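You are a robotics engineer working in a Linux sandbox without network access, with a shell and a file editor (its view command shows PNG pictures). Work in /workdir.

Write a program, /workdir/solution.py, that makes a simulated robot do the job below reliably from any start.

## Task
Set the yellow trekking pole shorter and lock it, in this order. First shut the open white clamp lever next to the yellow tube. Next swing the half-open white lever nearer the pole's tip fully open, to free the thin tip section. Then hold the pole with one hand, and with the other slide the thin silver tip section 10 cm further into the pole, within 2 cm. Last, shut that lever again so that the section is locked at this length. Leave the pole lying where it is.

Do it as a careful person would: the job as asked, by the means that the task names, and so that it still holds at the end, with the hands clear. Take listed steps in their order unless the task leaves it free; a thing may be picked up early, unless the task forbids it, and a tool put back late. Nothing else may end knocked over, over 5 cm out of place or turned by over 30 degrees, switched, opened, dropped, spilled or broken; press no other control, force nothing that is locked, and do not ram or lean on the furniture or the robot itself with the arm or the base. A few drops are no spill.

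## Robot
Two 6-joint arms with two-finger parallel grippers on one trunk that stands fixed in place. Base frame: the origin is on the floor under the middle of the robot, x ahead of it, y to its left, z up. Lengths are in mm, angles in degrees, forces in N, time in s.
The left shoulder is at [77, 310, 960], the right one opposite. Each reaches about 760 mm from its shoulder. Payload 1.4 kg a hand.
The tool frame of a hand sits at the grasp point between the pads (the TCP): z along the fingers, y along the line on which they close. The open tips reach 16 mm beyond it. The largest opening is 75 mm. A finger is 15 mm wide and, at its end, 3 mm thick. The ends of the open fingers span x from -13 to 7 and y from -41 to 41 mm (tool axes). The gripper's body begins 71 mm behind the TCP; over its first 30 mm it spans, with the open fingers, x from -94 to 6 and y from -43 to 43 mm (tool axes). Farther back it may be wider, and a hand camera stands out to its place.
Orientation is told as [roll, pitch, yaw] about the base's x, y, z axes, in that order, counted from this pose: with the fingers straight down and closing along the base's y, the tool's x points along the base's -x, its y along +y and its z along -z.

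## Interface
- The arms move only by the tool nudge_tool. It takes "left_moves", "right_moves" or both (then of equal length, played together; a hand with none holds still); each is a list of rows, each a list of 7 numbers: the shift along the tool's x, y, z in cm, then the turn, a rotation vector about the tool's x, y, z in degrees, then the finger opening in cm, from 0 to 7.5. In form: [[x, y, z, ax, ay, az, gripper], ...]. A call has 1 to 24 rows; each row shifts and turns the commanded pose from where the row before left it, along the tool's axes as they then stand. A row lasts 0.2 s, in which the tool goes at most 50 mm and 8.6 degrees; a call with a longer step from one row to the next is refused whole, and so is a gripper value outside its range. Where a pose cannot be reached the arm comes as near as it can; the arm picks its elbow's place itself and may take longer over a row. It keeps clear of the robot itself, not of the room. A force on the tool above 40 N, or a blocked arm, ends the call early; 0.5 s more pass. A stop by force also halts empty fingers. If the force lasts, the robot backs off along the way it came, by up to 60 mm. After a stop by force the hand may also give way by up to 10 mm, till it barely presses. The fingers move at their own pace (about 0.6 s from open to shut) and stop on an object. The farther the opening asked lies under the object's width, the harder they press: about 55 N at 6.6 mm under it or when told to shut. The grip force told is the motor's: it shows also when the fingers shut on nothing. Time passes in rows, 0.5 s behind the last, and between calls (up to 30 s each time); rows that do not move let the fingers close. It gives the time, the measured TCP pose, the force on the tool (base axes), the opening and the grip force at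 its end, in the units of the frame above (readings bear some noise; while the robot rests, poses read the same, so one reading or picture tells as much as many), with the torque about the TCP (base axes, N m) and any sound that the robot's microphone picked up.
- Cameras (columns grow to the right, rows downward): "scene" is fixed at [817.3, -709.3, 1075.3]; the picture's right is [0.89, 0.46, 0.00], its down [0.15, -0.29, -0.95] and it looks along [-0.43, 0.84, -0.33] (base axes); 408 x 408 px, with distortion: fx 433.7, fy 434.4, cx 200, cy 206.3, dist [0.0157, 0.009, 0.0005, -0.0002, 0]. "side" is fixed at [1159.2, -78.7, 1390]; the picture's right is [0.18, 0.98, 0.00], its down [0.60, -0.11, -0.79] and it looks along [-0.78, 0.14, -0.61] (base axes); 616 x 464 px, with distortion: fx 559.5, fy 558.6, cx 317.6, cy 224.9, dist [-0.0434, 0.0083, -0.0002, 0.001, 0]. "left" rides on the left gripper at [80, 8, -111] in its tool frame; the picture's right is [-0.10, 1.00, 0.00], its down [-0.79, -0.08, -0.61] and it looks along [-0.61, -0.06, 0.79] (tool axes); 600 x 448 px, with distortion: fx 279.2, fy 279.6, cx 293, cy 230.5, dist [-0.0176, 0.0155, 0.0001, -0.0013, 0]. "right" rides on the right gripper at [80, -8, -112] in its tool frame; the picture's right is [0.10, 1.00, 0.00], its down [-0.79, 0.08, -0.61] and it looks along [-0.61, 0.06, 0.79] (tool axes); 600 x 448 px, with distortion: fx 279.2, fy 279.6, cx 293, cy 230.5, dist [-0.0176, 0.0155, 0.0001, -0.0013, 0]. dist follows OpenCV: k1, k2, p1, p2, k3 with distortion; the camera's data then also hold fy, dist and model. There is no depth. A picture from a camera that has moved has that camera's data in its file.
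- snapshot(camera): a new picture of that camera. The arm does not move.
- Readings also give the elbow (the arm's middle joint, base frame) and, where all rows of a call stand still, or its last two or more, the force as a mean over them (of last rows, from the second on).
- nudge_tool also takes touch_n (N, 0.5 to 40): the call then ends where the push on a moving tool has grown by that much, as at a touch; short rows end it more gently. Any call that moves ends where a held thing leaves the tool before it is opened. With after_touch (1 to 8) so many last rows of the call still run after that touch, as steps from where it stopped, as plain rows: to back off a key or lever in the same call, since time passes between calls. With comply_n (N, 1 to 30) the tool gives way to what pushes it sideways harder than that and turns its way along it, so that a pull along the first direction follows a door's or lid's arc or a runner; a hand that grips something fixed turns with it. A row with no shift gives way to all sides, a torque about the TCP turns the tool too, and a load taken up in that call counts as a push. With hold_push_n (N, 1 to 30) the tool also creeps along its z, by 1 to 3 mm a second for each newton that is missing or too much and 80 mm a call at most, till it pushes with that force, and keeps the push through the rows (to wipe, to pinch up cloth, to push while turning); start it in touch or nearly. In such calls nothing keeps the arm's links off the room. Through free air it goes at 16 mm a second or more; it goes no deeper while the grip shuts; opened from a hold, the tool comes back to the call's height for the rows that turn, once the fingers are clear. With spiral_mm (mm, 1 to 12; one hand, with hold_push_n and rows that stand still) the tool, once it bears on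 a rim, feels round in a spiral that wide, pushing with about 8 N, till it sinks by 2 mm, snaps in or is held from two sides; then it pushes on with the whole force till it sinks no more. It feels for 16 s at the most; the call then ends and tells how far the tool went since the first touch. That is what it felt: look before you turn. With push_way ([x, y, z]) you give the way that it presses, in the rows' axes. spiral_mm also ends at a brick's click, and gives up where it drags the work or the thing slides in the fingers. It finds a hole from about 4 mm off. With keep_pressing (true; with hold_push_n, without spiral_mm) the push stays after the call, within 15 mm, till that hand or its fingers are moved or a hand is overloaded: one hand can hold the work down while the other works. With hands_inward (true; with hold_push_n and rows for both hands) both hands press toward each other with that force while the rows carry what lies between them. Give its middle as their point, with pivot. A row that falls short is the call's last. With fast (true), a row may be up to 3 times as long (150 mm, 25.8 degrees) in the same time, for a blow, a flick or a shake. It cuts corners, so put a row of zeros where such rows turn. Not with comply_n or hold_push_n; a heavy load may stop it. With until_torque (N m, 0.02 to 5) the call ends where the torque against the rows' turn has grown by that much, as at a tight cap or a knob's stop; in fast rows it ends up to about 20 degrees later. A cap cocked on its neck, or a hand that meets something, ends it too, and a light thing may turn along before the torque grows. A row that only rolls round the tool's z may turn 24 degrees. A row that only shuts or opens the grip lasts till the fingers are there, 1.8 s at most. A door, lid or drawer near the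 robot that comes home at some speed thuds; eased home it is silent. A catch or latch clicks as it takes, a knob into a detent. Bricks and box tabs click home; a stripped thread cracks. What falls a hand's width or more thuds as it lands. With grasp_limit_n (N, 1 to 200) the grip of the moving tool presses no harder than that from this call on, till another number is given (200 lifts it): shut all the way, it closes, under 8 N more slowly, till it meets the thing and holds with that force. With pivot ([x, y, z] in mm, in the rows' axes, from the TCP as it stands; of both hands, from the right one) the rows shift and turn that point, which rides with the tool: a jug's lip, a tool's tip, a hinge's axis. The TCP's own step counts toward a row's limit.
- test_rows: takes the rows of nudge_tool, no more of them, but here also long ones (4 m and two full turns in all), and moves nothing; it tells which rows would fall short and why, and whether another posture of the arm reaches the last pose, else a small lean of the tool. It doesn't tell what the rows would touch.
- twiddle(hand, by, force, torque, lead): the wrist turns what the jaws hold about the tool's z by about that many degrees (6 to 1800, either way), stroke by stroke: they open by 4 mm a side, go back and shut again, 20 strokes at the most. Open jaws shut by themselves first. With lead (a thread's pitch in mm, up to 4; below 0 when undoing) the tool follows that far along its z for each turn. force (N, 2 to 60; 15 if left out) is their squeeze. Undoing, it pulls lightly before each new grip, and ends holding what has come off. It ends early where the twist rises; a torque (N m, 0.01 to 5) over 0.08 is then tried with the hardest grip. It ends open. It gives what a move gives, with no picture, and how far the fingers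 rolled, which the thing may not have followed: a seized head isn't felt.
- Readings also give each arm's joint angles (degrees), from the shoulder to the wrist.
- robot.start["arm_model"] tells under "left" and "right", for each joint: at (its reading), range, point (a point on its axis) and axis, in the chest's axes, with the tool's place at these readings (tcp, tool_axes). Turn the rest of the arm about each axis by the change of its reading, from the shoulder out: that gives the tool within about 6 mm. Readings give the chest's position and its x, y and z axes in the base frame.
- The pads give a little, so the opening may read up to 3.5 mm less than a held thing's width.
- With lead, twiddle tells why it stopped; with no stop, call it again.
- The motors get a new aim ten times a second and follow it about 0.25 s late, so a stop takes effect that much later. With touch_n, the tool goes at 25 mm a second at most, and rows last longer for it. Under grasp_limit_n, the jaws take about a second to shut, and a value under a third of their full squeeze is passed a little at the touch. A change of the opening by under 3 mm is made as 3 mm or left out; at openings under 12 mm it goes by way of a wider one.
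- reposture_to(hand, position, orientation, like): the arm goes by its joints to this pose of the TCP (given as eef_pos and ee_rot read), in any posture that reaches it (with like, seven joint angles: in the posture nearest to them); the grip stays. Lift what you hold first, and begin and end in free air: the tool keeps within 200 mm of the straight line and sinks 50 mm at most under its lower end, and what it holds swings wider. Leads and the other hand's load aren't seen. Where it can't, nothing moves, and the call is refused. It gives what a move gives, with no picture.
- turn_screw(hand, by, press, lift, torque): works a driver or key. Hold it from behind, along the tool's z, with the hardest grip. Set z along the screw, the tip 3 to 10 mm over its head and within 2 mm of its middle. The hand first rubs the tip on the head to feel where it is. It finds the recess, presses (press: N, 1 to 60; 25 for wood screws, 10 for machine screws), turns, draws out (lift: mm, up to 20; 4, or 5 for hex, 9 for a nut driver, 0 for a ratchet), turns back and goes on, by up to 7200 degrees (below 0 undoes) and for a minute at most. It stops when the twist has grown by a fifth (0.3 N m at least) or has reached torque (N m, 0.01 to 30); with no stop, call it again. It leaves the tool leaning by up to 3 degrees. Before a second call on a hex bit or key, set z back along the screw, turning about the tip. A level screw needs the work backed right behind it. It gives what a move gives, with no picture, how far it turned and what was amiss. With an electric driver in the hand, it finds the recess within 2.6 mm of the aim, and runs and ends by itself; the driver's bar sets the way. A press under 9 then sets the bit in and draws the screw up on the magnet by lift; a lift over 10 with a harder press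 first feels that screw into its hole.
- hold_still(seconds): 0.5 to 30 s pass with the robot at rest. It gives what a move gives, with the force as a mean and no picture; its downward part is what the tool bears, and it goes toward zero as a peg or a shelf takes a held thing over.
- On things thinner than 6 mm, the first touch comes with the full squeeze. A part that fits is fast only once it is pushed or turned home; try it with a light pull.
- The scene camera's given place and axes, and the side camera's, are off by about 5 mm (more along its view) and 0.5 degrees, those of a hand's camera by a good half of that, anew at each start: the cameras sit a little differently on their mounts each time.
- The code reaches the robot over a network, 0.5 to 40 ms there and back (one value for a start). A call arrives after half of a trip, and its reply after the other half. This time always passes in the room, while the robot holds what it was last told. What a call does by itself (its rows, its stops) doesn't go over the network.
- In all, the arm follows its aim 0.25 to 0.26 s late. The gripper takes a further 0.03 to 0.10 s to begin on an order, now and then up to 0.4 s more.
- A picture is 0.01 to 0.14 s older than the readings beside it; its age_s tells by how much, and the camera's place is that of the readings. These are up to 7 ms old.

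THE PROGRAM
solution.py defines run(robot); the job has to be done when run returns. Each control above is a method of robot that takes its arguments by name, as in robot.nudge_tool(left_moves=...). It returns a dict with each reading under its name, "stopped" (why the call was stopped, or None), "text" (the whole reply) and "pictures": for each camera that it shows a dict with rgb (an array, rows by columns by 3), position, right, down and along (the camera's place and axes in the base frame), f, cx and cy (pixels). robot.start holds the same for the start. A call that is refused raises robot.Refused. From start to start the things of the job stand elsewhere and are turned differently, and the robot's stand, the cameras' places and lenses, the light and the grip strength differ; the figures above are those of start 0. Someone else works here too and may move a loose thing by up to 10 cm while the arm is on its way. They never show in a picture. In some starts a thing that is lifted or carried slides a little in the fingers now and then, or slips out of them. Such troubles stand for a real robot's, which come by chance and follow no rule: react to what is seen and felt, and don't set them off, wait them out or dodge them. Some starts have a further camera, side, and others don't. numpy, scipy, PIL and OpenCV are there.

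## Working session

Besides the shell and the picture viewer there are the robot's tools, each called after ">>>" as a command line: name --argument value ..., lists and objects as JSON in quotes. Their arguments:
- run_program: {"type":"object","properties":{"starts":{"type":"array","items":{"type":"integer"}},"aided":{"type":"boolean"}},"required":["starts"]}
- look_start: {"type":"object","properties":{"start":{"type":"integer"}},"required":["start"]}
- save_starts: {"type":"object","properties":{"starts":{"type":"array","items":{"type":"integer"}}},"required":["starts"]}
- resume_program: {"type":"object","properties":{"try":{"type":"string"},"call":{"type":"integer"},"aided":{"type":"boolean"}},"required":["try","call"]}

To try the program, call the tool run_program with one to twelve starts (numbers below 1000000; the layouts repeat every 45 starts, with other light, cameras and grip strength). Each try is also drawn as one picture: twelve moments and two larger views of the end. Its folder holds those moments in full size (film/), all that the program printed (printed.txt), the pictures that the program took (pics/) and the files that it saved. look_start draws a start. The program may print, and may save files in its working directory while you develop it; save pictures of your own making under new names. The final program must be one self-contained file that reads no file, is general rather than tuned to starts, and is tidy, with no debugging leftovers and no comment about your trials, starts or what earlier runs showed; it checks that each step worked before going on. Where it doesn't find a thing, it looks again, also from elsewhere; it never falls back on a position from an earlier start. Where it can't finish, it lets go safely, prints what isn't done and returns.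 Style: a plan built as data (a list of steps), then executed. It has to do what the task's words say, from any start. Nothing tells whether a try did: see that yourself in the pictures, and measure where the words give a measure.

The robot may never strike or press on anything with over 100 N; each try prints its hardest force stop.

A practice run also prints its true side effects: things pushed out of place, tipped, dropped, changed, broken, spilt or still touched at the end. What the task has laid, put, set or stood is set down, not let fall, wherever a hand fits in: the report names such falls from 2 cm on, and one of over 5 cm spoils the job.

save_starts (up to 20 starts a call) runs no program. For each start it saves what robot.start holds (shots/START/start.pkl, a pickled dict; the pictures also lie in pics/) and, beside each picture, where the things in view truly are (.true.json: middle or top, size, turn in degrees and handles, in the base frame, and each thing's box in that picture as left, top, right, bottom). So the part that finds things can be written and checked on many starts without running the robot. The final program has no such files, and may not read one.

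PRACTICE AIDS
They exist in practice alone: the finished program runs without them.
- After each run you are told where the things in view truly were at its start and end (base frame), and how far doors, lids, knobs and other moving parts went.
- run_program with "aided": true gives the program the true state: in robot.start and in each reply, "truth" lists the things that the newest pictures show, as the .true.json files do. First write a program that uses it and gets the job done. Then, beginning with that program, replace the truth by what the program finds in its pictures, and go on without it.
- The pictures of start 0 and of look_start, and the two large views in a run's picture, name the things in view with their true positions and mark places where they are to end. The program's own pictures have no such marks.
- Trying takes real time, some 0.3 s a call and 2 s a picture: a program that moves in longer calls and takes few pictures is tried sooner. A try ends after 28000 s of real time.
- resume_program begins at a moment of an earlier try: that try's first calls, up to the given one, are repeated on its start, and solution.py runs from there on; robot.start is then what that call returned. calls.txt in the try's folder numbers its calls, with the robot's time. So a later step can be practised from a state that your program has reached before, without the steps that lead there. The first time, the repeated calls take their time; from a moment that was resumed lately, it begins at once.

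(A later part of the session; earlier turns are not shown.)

```bash
cd /workdir && ls && wc -l src/* && cat build.sh key.sh && cat src/a_base.py src/b_pole.py
```

```text
build.sh
dv.py
e1.py
e2.py
e3.py
e4.py
e5.py
e6.py
key.sh
kin.py
lib0.py
mm.py
mont.py
pics
rp.py
runs
shots
solution.py
src
start0
summ.py
t1.py
t10.py
t11.py
t2.py
t3.py
t4.py
t5.py
t6.py
t7.py
t8.py
t9.py
v
   40 src/a_base.py
  132 src/b_pole.py
  281 src/c_view.py
  106 src/d_arm.py
  105 src/e_stance.py
  165 src/f_hand.py
  198 src/g_job.py
   52 src/z_dev.py
 1079 total
#!/bin/bash
cd /workdir; cat src/[a-g]_*.py > solution.py
if [ "$1" != final ]; then cat src/z_dev.py >> solution.py; fi
python -c "import ast;ast.parse(open('solution.py').read())"
#!/bin/bash
for d in /workdir/runs/$1_*; do echo "# $(basename $d)"; grep -E "TOUCH|PRESS|OPEN|SILVER|FAIL|LOOSE|!!|Error|Failure${2:+|$2}" $d/log.txt | cut -c1-130; done
"""Shorten the yellow trekking pole by 10 cm and lock it again.

One hand holds the pole down by its yellow tube while the other works the levers and the
tip section. Lengths are in mm, angles in degrees and forces in N.
"""
import itertools
from copy import copy
from dataclasses import dataclass, replace
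from functools import cached_property, partial

import cv2
import numpy as np
from scipy.linalg import block_diag
from scipy.spatial.transform import Rotation

UP = np.array([0.0, 0.0, 1.0])


class Failure(Exception):
    """A step could not be done."""


def unit(v):
    v = np.asarray(v, float)
    return v / np.linalg.norm(v, axis=-1, keepdims=True)


def turn(rotvec):
    """Rotation matrix (or matrices) of a rotation vector in degrees."""
    return Rotation.from_rotvec(np.array(rotvec, float), degrees=True).as_matrix()


def rotvec(matrix):
    return Rotation.from_matrix(matrix).as_rotvec(degrees=True)


def tool_axes(roll_pitch_yaw):
    """The tool's axes, as columns, from an orientation as the robot tells it."""
    return Rotation.from_euler("xyz", roll_pitch_yaw, degrees=True).as_matrix() @ np.diag([-1.0, 1.0, -1.0])


# ---------------------------------------------------------------- the pole
# Pole coordinates: t runs along the axis from the upper lever towards the tip, s sideways
# (the way the levers shut) and h upwards.

YELLOW, GREY, BLACK, DARK = range(4)        # the channels of View.features
YELLOW_TUBE = (-278.0, -71.0)
UPPER, LOWER = 0, 1
LEVER_PLACES = (0.0, 147.0)
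LEVER_OPEN = 110.0
PIVOT = np.array([-17.3, 12.0])
BLADE = np.array([                          # s and h from the pivot when shut, half thickness, half width
    [0, 0, 4.3, 10.5], [6, 2.6, 2.2, 9.3], [12, 4.0, 1.8, 8.4], [18, 4.2, 1.7, 8.6], [24, 2.6, 1.6, 8.8], [31, -1.6, 1.4, 8.0]])
MOUTH = 160.0                               # where the tip section leaves the lower clamp
PARTS = [                                   # look, from t, to t, radius there and there, how sharp the outline is
    (BLACK, -465, -315, 15.0, 14.0, 0),
    (BLACK, -315, -278, 12.0, 11.5, 1),
    (YELLOW, -278, -88, 9.0, 9.0, 1),
    (BLACK, -58, -26, 9.0, 9.0, 1),
    (BLACK, -26, -9, 10.5, 13.2, 1),
    (BLACK, -9, 12, 13.2, 13.2, 1),
    (GREY, 13, 120.5, 8.0, 8.0, 1),
    (BLACK, 120.5, 138, 9.5, 12.2, 1),
    (BLACK, 138, 159, 12.2, 12.2, 1),
]
FERRULE = [(0, 14, 8.0, 8.0), (14, 70, 6.5, 4.0)]
RINGS = [                                   # channel, t, its side, radius before and after, clear run, sharpness
    (YELLOW, -278.0, 1, 11.5, 9.0, 30, 2.0),
    (YELLOW, YELLOW_TUBE[1], -1, 9.0, 9.0, 30, 0.5),
    (DARK, 13.0, -1, 12.5, 8.0, 20, 2.0),
    (DARK, 120.5, 1, 8.0, 9.5, 14, 3.0),
    (DARK, MOUTH, -1, 11.5, 7.0, 20, 2.0),
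] + [(DARK, t - 0.7 * side, side, 8.0, 8.0, 0.9, 1.0) for t in (18.5, 43.5, 68.5) for side in (-1, 1)]
ZIGZAG = ((-75, 105), (-13, 13))            # the yellow ends in a slant: angle from the top, and shift along t


@dataclass
class Edges:
    """Points on outlines and colour borders, in pole coordinates."""
    points: np.ndarray
    inward: np.ndarray                      # towards the side where the channel is high
    channel: np.ndarray
    depth: np.ndarray                       # how far both sides keep their look
    sharpness: np.ndarray                   # how exactly the place is known

    @property
    def rings(self):
        return self.inward[:, 0] != 0

    def where(self, chosen):
        return Edges(*(values[chosen] for values in vars(self).values()))


def blade_points(angle):
    """The lever's middle line (s, h) at this angle."""
    c, s = np.cos(np.radians(angle)), np.sin(np.radians(angle))
    return PIVOT + BLADE[:, :2] @ np.array([[c, s], [-s, c]])


def bent(points, changes):
    """Points after changes (dt, ds, dh, yaw, pitch) of the pole's pose, in its old coordinates."""
    spin = turn(np.stack([0 * changes[..., 3], -changes[..., 4], changes[..., 3]], -1))
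    return points @ np.swapaxes(spin, -1, -2) + changes[..., None, :3]


@dataclass(frozen=True)
class Pole:
    """Where the pole is believed to lie and how it is set."""
    origin: np.ndarray
    axis: np.ndarray
    doubt: np.ndarray                       # covariance of dt, ds, dh, yaw and pitch
    silver: float = 205.0                   # length of the tip section's bare tube
    levers: tuple = (LEVER_OPEN, LEVER_OPEN / 2)
    roll: float = 0.0
    bare_from: float = -np.inf              # before this t a hand may cover it

    @cached_property
    def frame(self):
        side = unit(np.cross(UP, self.axis))
        return turn(self.roll * self.axis) @ np.column_stack([self.axis, side, np.cross(self.axis, side)])

    def world(self, points):
        return self.origin + np.asarray(points, float) @ self.frame.T

    def local(self, points):
        return (points - self.origin) @ self.frame

    def changed(self, change, doubt):
        origin, ahead = self.world(bent(np.array([[0.0, 0, 0], [1, 0, 0]]), change))
        return replace(self, origin=origin, axis=ahead - origin, doubt=doubt)

    def turn_effect(self, centre):
        """The change of pose for each degree that the pole is turned about the centre, about the base's axes."""
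        shifts = np.cross(np.radians(np.eye(3)), self.origin - centre) @ self.frame
        return np.vstack([shifts.T, self.frame[:, 2], -self.frame[:, 1]])

    def loosened(self, centre, degrees, shift):
        """The same pole, less sure by a turn about the centre and a shift; each has one size, or one for t, s and h."""
        effect = np.hstack([np.eye(5, 3) * shift, self.turn_effect(centre) @ self.frame * degrees])
        return replace(self, doubt=self.doubt + effect @ effect.T)

    def edges(self, eye, spacing):
        """The edges that are seen from the eye, clear of the levers, their lugs and the holding hand."""
        eye = self.local(eye)
        along, front = np.eye(3)[0], unit(eye * (0, 1, 1))
        across = np.cross(along, front)
        end = MOUTH + self.silver
        parts = PARTS + [(GREY, MOUTH, end, 7.0, 7.0, 1)]
        parts += [(GREY, end + t0, end + t1, r0, r1, 0) for t0, t1, r0, r1 in FERRULE]
        rows = []
        for channel, t0, t1, r0, r1, sharpness in parts:
            for t in np.arange(t0 + spacing / 2, t1, spacing):
                r = np.interp(t, (t0, t1), (r0, r1))
                rows += [[*(t * along + side * r * across), *(-side * across), channel, r, sharpness] for side in (-1, 1)]
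        for channel, t, side, before, after, run, sharpness in RINGS + [(DARK, end, 1, 7.0, 8.0, 14, 0)]:
            r = before if eye[0] < t else after
            for u in np.linspace(-0.6, 0.6, 5) * min(before, after):
                point = t * along + u * across + np.sqrt(r * r - u * u) * front
                around = np.degrees(np.arctan2(point[1], point[2]))
                if t == YELLOW_TUBE[1]:
                    point[0] += np.interp(around, *ZIGZAG, period=360)
                if run > 1 or abs(around) < 45:
                    rows.append([*point, *(side * along), channel, run, sharpness])
        rows = np.array(rows)
        balls = np.array([[t, *point, 10.0] for t, angle in zip(LEVER_PLACES, self.levers)
                          for point in [(PIVOT[0], 0.0), *blade_points(angle)[::2], blade_points(angle)[-1]]])
        passing = np.linalg.norm(np.cross(balls[:, :3] - eye, unit(rows[:, :3] - eye)[:, None]), axis=-1)
        behind = (balls[:, :3] - eye) @ unit(rows[:, :3] - eye).T > np.linalg.norm(rows[:, :3] - eye, axis=1)
        clear = (passing > balls[:, 3]) | (behind.T & (rows[:, 3:4] != 0))
        rows = rows[clear.all(1) & (rows[:, 0] > self.bare_from)]
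        return Edges(rows[:, :3], rows[:, 3:6], rows[:, 6].astype(int), rows[:, 7], rows[:, 8])
```

```bash
cd /workdir && cat src/c_view.py
```

```text
# ---------------------------------------------------------------- pictures

class View:
    """A picture with its camera model and the colour features that tell the pole's parts."""

    def __init__(self, picture):
        self.eye = np.array(picture["position"], float)
        u, _, vt = np.linalg.svd(np.array([picture[k] for k in ("right", "down", "along")], float))
        self.axes = u @ vt
        self.focal = np.array([picture["f"], picture.get("fy", picture["f"])])
        self.centre = np.array([picture["cx"], picture["cy"]])
        self.dist = np.array(picture.get("dist", np.zeros(5)), float)
        r, g, b = cv2.split(cv2.GaussianBlur(picture["rgb"].astype(np.float32), (0, 0), 0.7))
        yellow = np.clip((np.minimum(r, g) - b - np.abs(r - g)) / (r + g + b + 40), 0, None) / 0.16
        grey = np.clip((b - r) / (r + b + 20), -0.4, 0.05) / 0.2
        dark = -np.log((r + g + b) / 3 + 12)
        self.features = np.stack([yellow, grey, 0.6 * dark + 0.4 * grey, dark / 0.7])
        self.clear = np.ones(r.shape, np.uint8)

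    def project(self, points):
        local = (points - self.eye) @ self.axes.T
        depth = np.maximum(local[..., 2], 1.0)
        x, y = np.clip(local[..., 0] / depth, -2, 2), np.clip(local[..., 1] / depth, -2, 2)
        k1, k2, p1, p2, k3 = self.dist
        rr = x * x + y * y
        capped = np.minimum(rr, 2.5)
        gain = 1 + capped * (k1 + capped * (k2 + capped * k3))
        lensed = np.stack([x * gain + 2 * p1 * x * y + p2 * (rr + 2 * x * x),
                           y * gain + p1 * (rr + 2 * y * y) + 2 * p2 * x * y], -1)
        return lensed * self.focal + self.centre

    def rays(self, pixels):
        matrix = np.array([[self.focal[0], 0, self.centre[0]], [0, self.focal[1], self.centre[1]], [0, 0, 1]])
        flat = cv2.undistortPoints(np.array(pixels, float).reshape(-1, 1, 2), matrix, self.dist)[:, 0]
        return unit(np.column_stack([flat, np.ones(len(flat))]) @ self.axes)

    def hide(self, points, margin):
        """Leave out the part of the picture that a convex body covers."""
        hull = cv2.convexHull(np.round(self.project(points)).astype(np.int32))
        cv2.fillConvexPoly(self.clear, hull, 0)
        cv2.polylines(self.clear, [hull], True, 0, 2 * margin + 1)

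    def sample(self, channel, pixels):
        """Interpolated feature values; NaN where the picture does not show them."""
        rows, columns = self.clear.shape
        x, y = pixels[..., 0], pixels[..., 1]
        inside = (x >= 0) & (x < columns - 1) & (y >= 0) & (y < rows - 1)
        i, j = np.clip(y, 0, rows - 2).astype(int), np.clip(x, 0, columns - 2).astype(int)
        u, v, f = x - j, y - i, self.features
        value = ((f[channel, i, j] * (1 - u) + f[channel, i, j + 1] * u) * (1 - v)
                 + (f[channel, i + 1, j] * (1 - u) + f[channel, i + 1, j + 1] * u) * v)
        return np.where(inside & (self.clear[i, j] > 0), value, np.nan)

    def contrast(self, pole, edges, changes, depth):
        """For each change of the pole's pose: by how much each edge's channel is higher at this depth inside than outside."""
        step = edges.inward * depth[:, None]
        inner, outer = (self.sample(edges.channel, self.project(pole.world(bent(edges.points + k * step, changes)))) for k in (1, -1))
        return inner - outer

    def match(self, pole, edges, changes, width):
        """How well the pole as a whole fits; the wider, the more roughly it is judged."""
        contrast = np.clip(self.contrast(pole, edges, changes, width * edges.depth), -0.5, 1) - 0.25
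        return np.nan_to_num(contrast) @ (np.where(edges.rings, 3.0, np.where(edges.channel == YELLOW, 1.5, 1.0)) * (edges.depth > 1))

    def ring_match(self, pole, rings, changes):
        """How exactly the colour borders and scale marks fit."""
        contrast = sum(np.nan_to_num(np.tanh(self.contrast(pole, rings, changes, np.minimum(rings.depth, depth))) - 0.1)
                       for depth in (1, 2, 4, 8))
        return contrast @ np.where(rings.depth > 1, 0.6, 0.25)

    def edge_offsets(self, channel, pixels, ways, reach):
        """Seek each edge across itself: how far along its way it lies and how strong it is (NaN if hidden)."""
        steps = np.arange(-reach - 1.5, reach + 1.6, 0.5)
        profile = self.sample(channel[:, None], pixels[:, None] + steps[:, None] * ways[:, None])
        rise = profile[:, 4:] - profile[:, :-4]
        seen = np.isfinite(rise).all(1)
        rise, steps = np.nan_to_num(rise), steps[2:-2]
        best = 1 + np.argmax(rise[:, 1:-1] * np.exp(-0.5 * (steps[1:-1] / reach) ** 2), 1)
        low, peak, high = (rise[np.arange(len(best)), best + k] for k in (-1, 0, 1))
        offset = steps[best] + 0.5 * np.clip(0.5 * (low - high) / np.minimum(low - 2 * peak + high, -1e-6), -1, 1)
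        return offset, np.where(seen, np.clip(peak / 0.35, 0, 1), np.nan)


@dataclass
class Fit:
    pole: Pole
    change: np.ndarray
    match: float
    share: float                            # of the edges in view that were found
    yellow: float                           # how many edge points of the yellow tube were found


def search(scores, mean, doubt, samples):
    """The change of pose, drawn about the mean, that does best under the scores, which are applied in turn."""
    rng = np.random.default_rng(0)
    information = np.linalg.inv(doubt)
    elite = mean[None]
    changes = rng.multivariate_normal(mean, 1.5 * doubt, samples)
    for score in scores:
        changes = np.vstack([elite, changes])
        merit = score(changes) - 0.6 * np.einsum("ni,ij,nj->n", changes - mean, information, changes - mean)
        elite = changes[np.argsort(-merit)[:20]]
        scatter = rng.multivariate_normal(np.zeros(5), 0.5 * np.cov(elite.T) + 0.002 * doubt, samples // 3)
        scatter[::3, 0] += rng.normal(0, np.sqrt(doubt[0, 0]), len(scatter[::3]))
        changes = elite[rng.integers(0, 10, len(scatter))] + scatter
    return elite[0]


def align_edges(view, pole, edges, change, reaches):
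    """Least-squares fit of the edges to the picture's. Gives the change, its covariance and how well each was found.

    Each side of each kind of tube may look thinner than it is: blur does that, and bare metal mirrors the table.
    """
    across = np.cross(np.eye(3)[0], unit(pole.local(view.eye) * (0, 1, 1)))
    kinds = list(itertools.product((YELLOW, GREY, BLACK), (-1, 1)))
    thinning = np.column_stack([(edges.channel == channel) & (side * edges.inward @ across > 0.5) for channel, side in kinds])
    scale = view.focal[0] / max(np.linalg.norm(pole.local(view.eye)[1:]), 100)
    mirrored = np.array([(channel == GREY) * 0.6 * scale * (1 + side * across[2]) ** 2 for channel, side in kinds])
    mean = np.r_[np.zeros(5), 0.1 + 0.7 * mirrored]
    prior = block_diag(np.linalg.inv(pole.doubt), np.diag((0.4 + mirrored) ** -2))
    state = np.r_[change, mean[5:]]
    for reach in reaches:
        nudged = view.project(pole.world(bent(edges.points, state[:5] + np.vstack([np.zeros(5), 0.05 * np.eye(5)]))))
        ways = unit(view.project(pole.world(bent(edges.points + 0.5 * edges.inward, state[:5]))) - nudged[0] + 1e-9)
        jacobian = np.hstack([((nudged[1:] - nudged[0]) * ways).sum(-1).T / 0.05, thinning])
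        offset, strength = view.edge_offsets(edges.channel, nudged[0] + (thinning @ state[5:])[:, None] * ways, ways, reach)
        step = np.zeros(len(state))
        for _ in range(4):
            miss = offset - jacobian @ step
            weight = 0.25 * np.nan_to_num(strength) * edges.sharpness / (1 + (miss / (0.4 * reach)) ** 2) ** 2
            information = prior + jacobian.T @ (weight[:, None] * jacobian)
            step = np.linalg.solve(information, jacobian.T @ (weight * offset) + prior @ (mean - state))
        state = state + step
    return state[:5], np.linalg.inv(information)[:5, :5], strength * (np.abs(miss) < 1.5)


def fit_pole(view, pole, samples=1200):
    """Fit the pole to a picture, with its present doubt as the prior: roughly, then its outline, then along itself."""
    rough = pole.edges(view.eye, 12.0)
    scores = [partial(view.match, pole, rough, width=width) for width in (0.9, 0.9, 0.9, 0.7, 0.5, 0.35)]
    change = search(scores, np.zeros(5), pole.doubt, samples)
    edges = pole.changed(change, pole.doubt).edges(view.eye, 5.0)
    edges = edges.where(edges.sharpness > 0)
    outline, doubt, _ = align_edges(view, pole, edges.where(~edges.rings), change, (5, 4, 3))
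    change = search([partial(view.ring_match, pole, edges.where(edges.rings))] * 5, outline, 2 * doubt, 2 * samples)
    change, doubt, found = align_edges(view, pole, edges, change, (3, 2.5, 2, 2))
    fitted = pole.changed(change, doubt)
    match = view.match(fitted, fitted.edges(view.eye, 12.0), np.zeros(5), 0.6)
    return Fit(fitted, change, match, np.nansum(found) / max(np.isfinite(found).sum(), 40), np.nansum(found[edges.channel == YELLOW]))


def pole_guesses(view, tilt):
    """Level poles that would explain the long yellow patches of a picture, the likeliest first."""
    guesses = []
    for level in (0.75, 1.1):
        _, labels, stats, _ = cv2.connectedComponentsWithStats((view.features[YELLOW] * view.clear > level).astype(np.uint8))
        for label in [k for k in 1 + np.argsort(-stats[1:, cv2.CC_STAT_AREA])[:8] if stats[k, cv2.CC_STAT_AREA] > 40]:
            pixels = np.argwhere(labels == label)[:, ::-1].astype(float)
            middle = pixels.mean(0)
            _, spread, ways = np.linalg.svd(pixels - middle, full_matrices=False)
            rays = view.rays(middle + np.percentile((pixels - middle) @ ways[0], (1, 99))[:, None] * ways[0])
            if spread[0] < 2 * spread[1] or rays[:, 2].max() > -0.05:
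                continue
            drops = rays / -rays[:, 2:]
            drops *= np.diff(YELLOW_TUBE) / np.linalg.norm(drops[1] - drops[0])
            for share, order, end in itertools.product((1.0, 0.87, 0.75, 0.62, 0.5, 0.38), (1, -1), (0, 1)):
                ends = view.eye + share * drops[::order]
                axis = unit(ends[1] - ends[0])
                pole = Pole(ends[end] - YELLOW_TUBE[end] * axis, axis, np.zeros((5, 5)))
                if 500 < pole.origin[2] < 900 and np.hypot(*pole.origin[:2]) < 1000:
                    sight = np.r_[0.07 * (ends[end] - view.eye) @ pole.frame, 0, 0]
                    guesses.append(replace(pole, doubt=np.outer(sight, sight)).loosened(ends.mean(0), (0, tilt, 3), (8, 4, 4)))
    return sorted(guesses, key=lambda pole: -view.match(pole, pole.edges(view.eye, 12.0), np.zeros(5), 0.9))


def find_pole(view, tilt):
    """Fits of the likeliest guesses that point each way."""
    guesses = pole_guesses(view, tilt)
    ways = ([pole for pole in guesses if sign * pole.axis @ guesses[0].axis > 0][:2] for sign in (1, -1))
    return [fit_pole(view, pole, 600) for poles in ways for pole in poles]


def measure_lever(view, pole, lever):
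    """The lever's angle and the pole's roll under which the white blade best matches the picture, and how well it does."""
    t = LEVER_PLACES[lever]
    middle = view.project(pole.world([t, -8, 20]))
    if np.isnan(view.sample(DARK, middle)):
        return pole.levers[lever], pole.roll, 0.0
    scale = view.focal[0] / ((pole.world([t, -8, 20]) - view.eye) @ view.axes[2])
    half = int(48 * scale)
    corner = np.round(middle) - half
    grid = corner + np.indices((2 * half, 2 * half)).T
    white = 0.8 * view.sample(GREY, grid) - 0.7 * view.sample(DARK, grid)
    clamp = view.sample(DARK, view.project(pole.world([[t - k, s, 8] for k in range(14, 24, 2) for s in (-4, 0, 4)])))
    white = np.nan_to_num(np.clip(white + 0.7 * np.nanmedian(np.r_[clamp, -5.5]) - 0.25, 0, 0.8) / 0.8, nan=0.3).astype(np.float32)
    ring = np.array([[np.cos(k), np.sin(k)] for k in np.arange(8) * np.pi / 4])
    slack = max(1, round(1.2 * scale))

    def match(angle, roll):
        section = blade_points(angle)[:, None] + BLADE[:, None, 2:3] * ring
        sides = [np.dstack([np.repeat(t + side * BLADE[:, 3:], len(ring), 1), section]) for side in (-1, 1)]
        pixels = view.project(replace(pole, roll=roll).world(np.concatenate(sides, 1))) - corner
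        mask = np.zeros(white.shape, np.uint8)
        for pair in zip(pixels, pixels[1:]):
            cv2.fillConvexPoly(mask, cv2.convexHull(np.round(16 * np.vstack(pair)).astype(np.int32)), 1, shift=4)
        mask = mask[slack:-slack, slack:-slack].astype(np.float32)
        rim = mask - cv2.GaussianBlur(mask, (0, 0), 2.2 * scale)
        full = (rim * mask).sum() + 1e-6
        found = cv2.matchTemplate(white, rim, cv2.TM_CCORR).max()
        return (found - 0.3 * full) / scale ** 2 - (roll / 4) ** 2, found / full

    angle = max(range(0, 111, 10), key=lambda angle: match(angle, pole.roll))
    options = itertools.product(np.clip(angle + np.arange(-15, 16, 5), 0, LEVER_OPEN), pole.roll + np.arange(-9, 10, 3))
    angle, roll = max(set(options), key=lambda option: match(*option))
    return angle, roll, match(angle, roll)[1]


def measure_silver(view, pole):
    """The length of the bare tip tube, by where the darker ferrule and its point best fit, and how clearly they do."""
    lengths = np.arange(20.0, 340.0)
    front = unit(pole.local(view.eye) * (0, 1, 1))
    across = np.cross(np.eye(3)[0], front)

    def mean(channel, steps, offsets):
        points = (MOUTH + lengths[:, None, None, None] + np.array(steps)[:, None, None]) * np.eye(3)[0] + np.array(offsets)
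        return view.sample(channel, view.project(pole.world(points))).mean((1, 2))

    face, middle = [u * across + 6.5 * front for u in (-3, -1.5, 0, 1.5, 3)], [0 * across]
    ring = sum(np.tanh(2 * (mean(DARK, steps, face) - mean(DARK, -steps, face))) for steps in (np.arange(1, 4), np.arange(2, 12), np.arange(4, 30)))
    point = np.tanh(mean(GREY, range(55, 68), middle) - mean(GREY, range(84, 97), middle))
    score = np.nan_to_num(ring) / 3 + np.nan_to_num(point)
    best = np.argmax(score)
    return lengths[best], score[best] - score[np.abs(lengths - lengths[best]) > 15].max()


def locate_pole(views):
    """The pole that best explains the pictures together, or None. Each comes with its camera's error in degrees and mm."""
    found = [(fit, view) for view, degrees, _ in views for fit in find_pole(view, 0.2 + degrees) if fit.yellow > 20]
    best, best_match = None, 50.0
    for fit, source in sorted(found, key=lambda pair: -pair[0].match)[:3]:
        degrees, shift = next(error for view, *error in views if view is source)
        pole, match = fit.pole.loosened(source.eye, degrees, shift), fit.match
        for view, degrees, shift in views:
            if view is not source:
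                other = fit_pole(view, pole.loosened(view.eye, degrees, shift), 600)
                match += max(other.match, 0)
                if other.match > 40:
                    gain = pole.doubt @ np.linalg.inv(pole.loosened(view.eye, degrees, shift).doubt + other.pole.doubt)
                    pole = pole.changed(gain @ other.change, pole.doubt - gain @ pole.doubt)
        if match > best_match:
            best, best_match = pole, match
    return best


class Bearing:
    """Where the pole lies in one arm's readings, and the skew by which the hand is really turned from its reading."""

    def __init__(self, pole):
        self.pole = pole.loosened(pole.world([-100, 0, 0]), (0, 1.2, 1.2), 13.0)
        self.skew = np.zeros(3)
        self.doubt = block_diag(self.pole.doubt, 3.0 ** 2 * np.eye(3))

    def loosen(self, centre, degrees, shift, skew):
        added = replace(self.pole, doubt=np.zeros((5, 5))).loosened(centre, degrees, shift).doubt
        self.doubt = self.doubt + block_diag(added, skew ** 2 * np.eye(3))

    def expected(self, tcp):
        """The pole as the camera should show it, and how that depends on the bearing."""
        pole, back = self.pole, turn(-self.skew)
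        effect = np.hstack([np.eye(5), -pole.turn_effect(tcp)])
        return replace(pole, origin=tcp + back @ (pole.origin - tcp), axis=back @ pole.axis,
                       roll=pole.roll - self.skew @ pole.axis, doubt=effect @ self.doubt @ effect.T), effect

    def update(self, tcp, fit):
        expected, effect = self.expected(tcp)
        gain = self.doubt @ effect.T @ np.linalg.inv(expected.doubt)
        step = gain @ fit.change
        self.doubt = self.doubt - gain @ (expected.doubt - fit.pole.doubt) @ gain.T
        self.pole, self.skew = self.pole.changed(step[:5], self.doubt[:5, :5]), self.skew + step[5:]
```

```bash
cd /workdir && cat src/d_arm.py src/e_stance.py
```

```text
# ---------------------------------------------------------------- arms

TIP = 16.0                                  # the fingertips reach this far beyond the TCP
HAND_BALLS = np.array([                     # x, y, z in tool axes and radius: the hand without its fingertips
    [-25, 0, -22, 10], [-50, 0, -52, 12], [0, 0, -40, 14],
    [-80, 30, -82, 18], [-80, -30, -82, 18], [-8, 42, -76, 18], [-8, -42, -76, 18],
    [-44, 28, -92, 28], [-44, -28, -92, 28], [-44, 0, -135, 42], [-44, 0, -180, 45],
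    [30, 0, -118, 14], [82, 0, -113, 24]], float)
FINGERTIP = np.array([2.0, 0.0, TIP])       # the point between the fingertips
FINGER = np.array([                         # corners of one finger; y counts from its pad
    [6, 0, 16], [-2, 0, 16], [6, 3, 16], [6, 8, -12], [6, 22, -42], [6, 22, -64], [6, 0, -64],
    [-21, 0, -2], [-55, 0, -45], [-55, 0, -64]], float)
FINGER_EDGES = np.array([[0, 0.18, -0.98], [0, -0.18, -0.98], [-0.72, 0, -0.69]])     # from the fingertips upwards
FINGER_OUTLINE = np.array([                 # one finger as the hand's camera sees it, from the outer side round the tip
    [6, 17.7, -34], [6, 8, -11], [6, 5.4, 2], [6, 3, 16], [6, -0.6, 16], [-16, 0, -2], [-36, 0, -32]], float)
CAMERA = np.array([80.0, 0.0, -111.0])
PALM = np.array(list(itertools.product((6, -94), (-55, 55), (-62, -105))), float)
JOINT_FRICTION = np.array([0.15, 0.6, 0.25, 0.3, 0.2, 0.2])          # degrees that a joint trails its command
JOINT_STIFFNESS = np.array([80.0, 80.0, 80.0, 10.0, 10.0, 10.0])     # N m per radian


def angle_about(axis, start, end):
    """The turn about the axis that takes one direction to the other."""
    return np.degrees(np.arctan2(np.cross(start, end) @ axis, (start * end).sum(-1) - (start @ axis) * (end @ axis)))


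class Arm:
    """Kinematics of one arm. Every method takes joint angles with any number of leading axes."""
    JOINTS = [0, 1, 3, 4, 5, 6]

    def __init__(self, model, chest, chest_axes):
        self.home = np.array(model["at"])[self.JOINTS]
        self.limits = np.array(model["range"])[self.JOINTS]
        self.points = chest + np.array(model["point"])[self.JOINTS] @ chest_axes
        self.shafts = unit(np.array(model["axis"])[self.JOINTS] @ chest_axes)
        self.tcp = chest + np.array(model["tcp"]) @ chest_axes
        u, _, vt = np.linalg.svd((np.array(model["tool_axes"]) @ chest_axes).T)
        self.axes = u @ vt

    def forward(self, joints):
        """TCP, tool axes, and a point and the direction of each joint's axis."""
        joints = np.asarray(joints, float)
        lead = joints.shape[:-1]
        spins = turn((self.shafts * (joints - self.home)[..., None]).reshape(-1, 3)).reshape(*lead, 6, 3, 3)
        spin, shift = np.broadcast_to(np.eye(3), (*lead, 3, 3)), np.zeros((*lead, 3))
        points, shafts = [], []
        for k in range(6):
            points.append(spin @ self.points[k] + shift)
            shafts.append(spin @ self.shafts[k])
            spin = spin @ spins[..., k, :, :]
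            shift = points[-1] - spin @ self.points[k]
        return spin @ self.tcp + shift, spin @ self.axes, np.stack(points, -2), np.stack(shafts, -2)

    def inverse(self, tcp, axes):
        """Elbow-up joint angles for the poses; NaN where the arm is too short."""
        shape = np.broadcast_shapes(np.shape(tcp)[:-1], np.shape(axes)[:-2])
        tcp = np.broadcast_to(tcp, (*shape, 3)).reshape(-1, 3)
        spin = np.broadcast_to(axes, (*shape, 3, 3)).reshape(-1, 3, 3) @ self.axes.T
        base, shoulder, elbow, pitch, swing, roll = self.points
        upright, level, _, _, side, shaft = self.shafts
        wrist = roll + shaft * ((swing - roll) @ shaft)
        goal = tcp + spin @ (wrist - self.tcp) - base
        q0 = angle_about(upright, wrist - base, goal)
        back = turn(-q0[:, None] * upright)
        goal = base + (back @ goal[..., None])[..., 0]
        basis = np.column_stack([level, unit(side - level * (side @ level)), unit(np.cross(level, side))])
        basis[:, 1:] *= np.sign(basis[:, 2] @ shaft)
        skew = angle_about(basis[:, 1], basis[:, 2], shaft)
        bend, q4, q5 = Rotation.from_matrix(basis.T @ back @ spin @ turn(skew * basis[:, 1]) @ basis).as_euler("XYZ", degrees=True).T
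        q4 = (q4 - skew) * np.sign(basis[:, 1] @ side)
        reach = goal - turn(bend[:, None] * level) @ (wrist - pitch) - shoulder
        upper, fore = elbow - shoulder, pitch - elbow
        a, b = np.linalg.norm(upper), np.linalg.norm(fore)
        cosine = ((reach ** 2).sum(1) - a * a - b * b) / (2 * a * b)
        q2 = np.degrees(np.arccos(np.clip(cosine, -1, 1))) - angle_about(level, upper, fore)
        q1 = angle_about(level, upper + turn(q2[:, None] * level) @ fore, reach)
        joints = (self.home + np.column_stack([q0, q1, q2, bend - q1 - q2, q4, q5]) + 180) % 360 - 180
        return np.where(cosine[:, None] < 1, joints, np.nan).reshape(*shape, 6)

    def deflection(self, joints, force):
        """How far the joints' command must lead for the fingertips to push with this force."""
        tcp, axes, points, shafts = self.forward(joints)
        return np.degrees(np.cross(shafts, tcp + TIP * axes[:, 2] - points) @ force / 1000 / JOINT_STIFFNESS)

    def balls(self, joints):
        """Balls (x, y, z, radius) that fill the hand and then the arm."""
        tcp, axes, points, _ = self.forward(joints)
        hand = tcp[..., None, :] + HAND_BALLS[:, :3] @ np.swapaxes(axes, -1, -2)
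        links = [points[..., k, :] + share * (points[..., k + 1, :] - points[..., k, :])
                 for k in (1, 2, 3) for share in (0.0, 0.25, 0.5, 0.75)] + [points[..., 4, :]]
        centres = np.concatenate([hand, np.stack(links, -2)], -2)
        radii = np.r_[HAND_BALLS[:, 3], np.full(len(links), 45.0)]
        return np.concatenate([centres, np.broadcast_to(radii[:, None], (*centres.shape[:-1], 1))], -1)

    def trunk_gap(self, balls):
        """Distance from the hand to the cross beam that carries the arms."""
        centre, half = np.array([40.0, 0.0, self.points[1, 2] - 135]), np.array([118.0, 437.0, 38.0])
        hand = balls[..., :len(HAND_BALLS), :]
        return (np.linalg.norm(np.maximum(np.abs(hand[..., :3] - centre) - half, 0), axis=-1) - hand[..., 3]).min(-1)


def gap_between(balls, others):
    apart = np.linalg.norm(balls[..., :, None, :3] - others[..., None, :, :3], axis=-1)
    return (apart - balls[..., :, None, 3] - others[..., None, :, 3]).min((-1, -2))


# ---------------------------------------------------------------- choosing how each hand stands

HOVER = 80.0                                # height of the first look over each action
GRIP_HEIGHT = 5.0                           # of the TCP over the axis of a gripped tube
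SLIDE = 100.0


@dataclass
class Stance:
    """Where along the pole a hand works, how it is turned in pole coordinates, and how well that suits the arm."""
    t: float
    axes: np.ndarray
    cost: float
    balls: np.ndarray


def shortfall(value, wanted, scale):
    return (np.maximum(wanted - value, 0) / scale) ** 2


def grip_cost(axes):
    """A tube on a table is best gripped with both fingers equally low."""
    return (np.degrees(np.arcsin(axes[:, 2, 1])) / 12) ** 2


def poke_cost(axes, way, overhang):
    """The fingers must not lean over a lever that they push; the camera sees best across the pole."""
    edges = FINGER_EDGES @ axes.transpose(0, 2, 1)
    leaning = np.degrees(np.arctan2(way * edges[..., 1], edges[..., 2])).max(-1)
    return shortfall(-leaning, -overhang, 5) + 1.5 * axes[:, 0, 0] ** 2


@dataclass
class Action:
    """What decides a stance: places along the pole with their costs, and stops (dt, s, h) that must all be reached."""
    places: dict
    stops: list
    spins: range
    point: np.ndarray
    cost: object


def grip_action(places, run):
    stops = [(dt, 0, GRIP_HEIGHT + h) for dt in {-run, 0} for h in (HOVER, 0)]
    return Action(places, stops, range(-90, 91, 180), np.zeros(3), grip_cost)


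def poke_action(lever, way, overhang):
    stops = [(0, -10, 25 + HOVER), (0, -15 - 38 * way, 30), (0, -15 + 18 * way, 20)]
    return Action({LEVER_PLACES[lever]: 0}, stops, range(0, 360, 15), FINGERTIP, partial(poke_cost, way=way, overhang=overhang))


HOLDING = grip_action({-130: 0.6, -160: 0.2, -190: 0, -220: 0, -245: 0.4}, 0)
SLIDING = grip_action({MOUTH + SLIDE + 50: 0.5, MOUTH + SLIDE + 65: 0, MOUTH + SLIDE + 80: 0}, SLIDE + 10)
SHUTTING = [poke_action(lever, 1, 45) for lever in (UPPER, LOWER)]
OPENING = poke_action(LOWER, -1, 15)


def rate_stances(arm, pole, action):
    """The best ways for the arm to stand for the action, the best first."""
    options = itertools.product(action.places, action.spins, range(-42, 43, 6), range(-48, 49, 6))
    t, spin, side_lean, lean = np.array(list(options), float).T
    x, y, z = np.eye(3)
    axes = turn(side_lean[:, None] * x) @ turn(lean[:, None] * y) @ turn(spin[:, None] * z) @ np.column_stack([y, x, -z])
    tcp = t[:, None, None] * x + np.array(action.stops, float) - (axes @ action.point)[:, None]
    joints = arm.inverse(pole.world(tcp), (pole.frame @ axes)[:, None])
    room = np.minimum(joints - arm.limits[:, 0], arm.limits[:, 1] - joints)
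    fits = (room > 3).all((1, 2))
    if not fits.any():
        return []
    t, side_lean, lean, axes, joints, room = (values[fits] for values in (t, side_lean, lean, axes, joints, room))
    balls = arm.balls(joints)
    hand = balls[..., :len(HAND_BALLS), :]
    handle = [[*pole.world([k, 0, 6]), 24] for k in range(-470, -340, 25)]
    levers = [[*pole.world([k, s, 30]), 14] for k in LEVER_PLACES for s in (-24, -5)]
    shaft = [[*pole.world([k, 0, 0]), 11] for k in range(-330, 400, 15)]
    cost = (shortfall(room, 16, 5).sum(-1) + shortfall(joints[..., 2], 65, 16)
            + shortfall(arm.trunk_gap(balls), 40, 8)
            + shortfall((hand[..., 2] - hand[..., 3]).min(-1) - pole.origin[2], 8, 4)
            + shortfall(gap_between(hand[..., 2:, :], np.array(handle + levers + shaft)), 20, 5)).max(-1)
    cost += (side_lean / 25) ** 2 + (lean / 22) ** 2 + action.cost(axes) + np.array([action.places[k] for k in t])
    return [Stance(t[k], axes[k], cost[k], balls[k]) for k in np.argsort(cost)[:150] if cost[k] < 1000]


def best_beside(stances, other_arm, like=None):
    """The best of the stances that keeps away from the other arm's balls and is turned like the given axes, and its cost."""
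    if not stances:
        raise Failure("the arms cannot reach the pole as it lies")
    apart = gap_between(np.array([stance.balls for stance in stances]), other_arm).min(-1)
    costs = np.array([stance.cost for stance in stances]) + shortfall(apart, 55, 10)
    if like is not None:
        costs += np.linalg.norm(rotvec(np.array([stance.axes for stance in stances]) @ like.T), axis=1) / 120
    return stances[np.argmin(costs)], costs.min()


def choose_hold(holder, worker, pole):
    """The stance for holding that leaves the other arm the best ways to work, and that arm's first stance."""
    work = [rate_stances(worker, pole, action) for action in (SHUTTING[UPPER], OPENING, SLIDING)]
    holds = rate_stances(holder, pole, HOLDING)[:60]
    if not holds:
        raise Failure("the arms cannot reach the pole as it lies")
    hold = min(holds, key=lambda hold: hold.cost + sum(best_beside(stances, hold.balls[-1])[1] for stances in work))
    return hold, best_beside(work[0], hold.balls[-1])[0]
```

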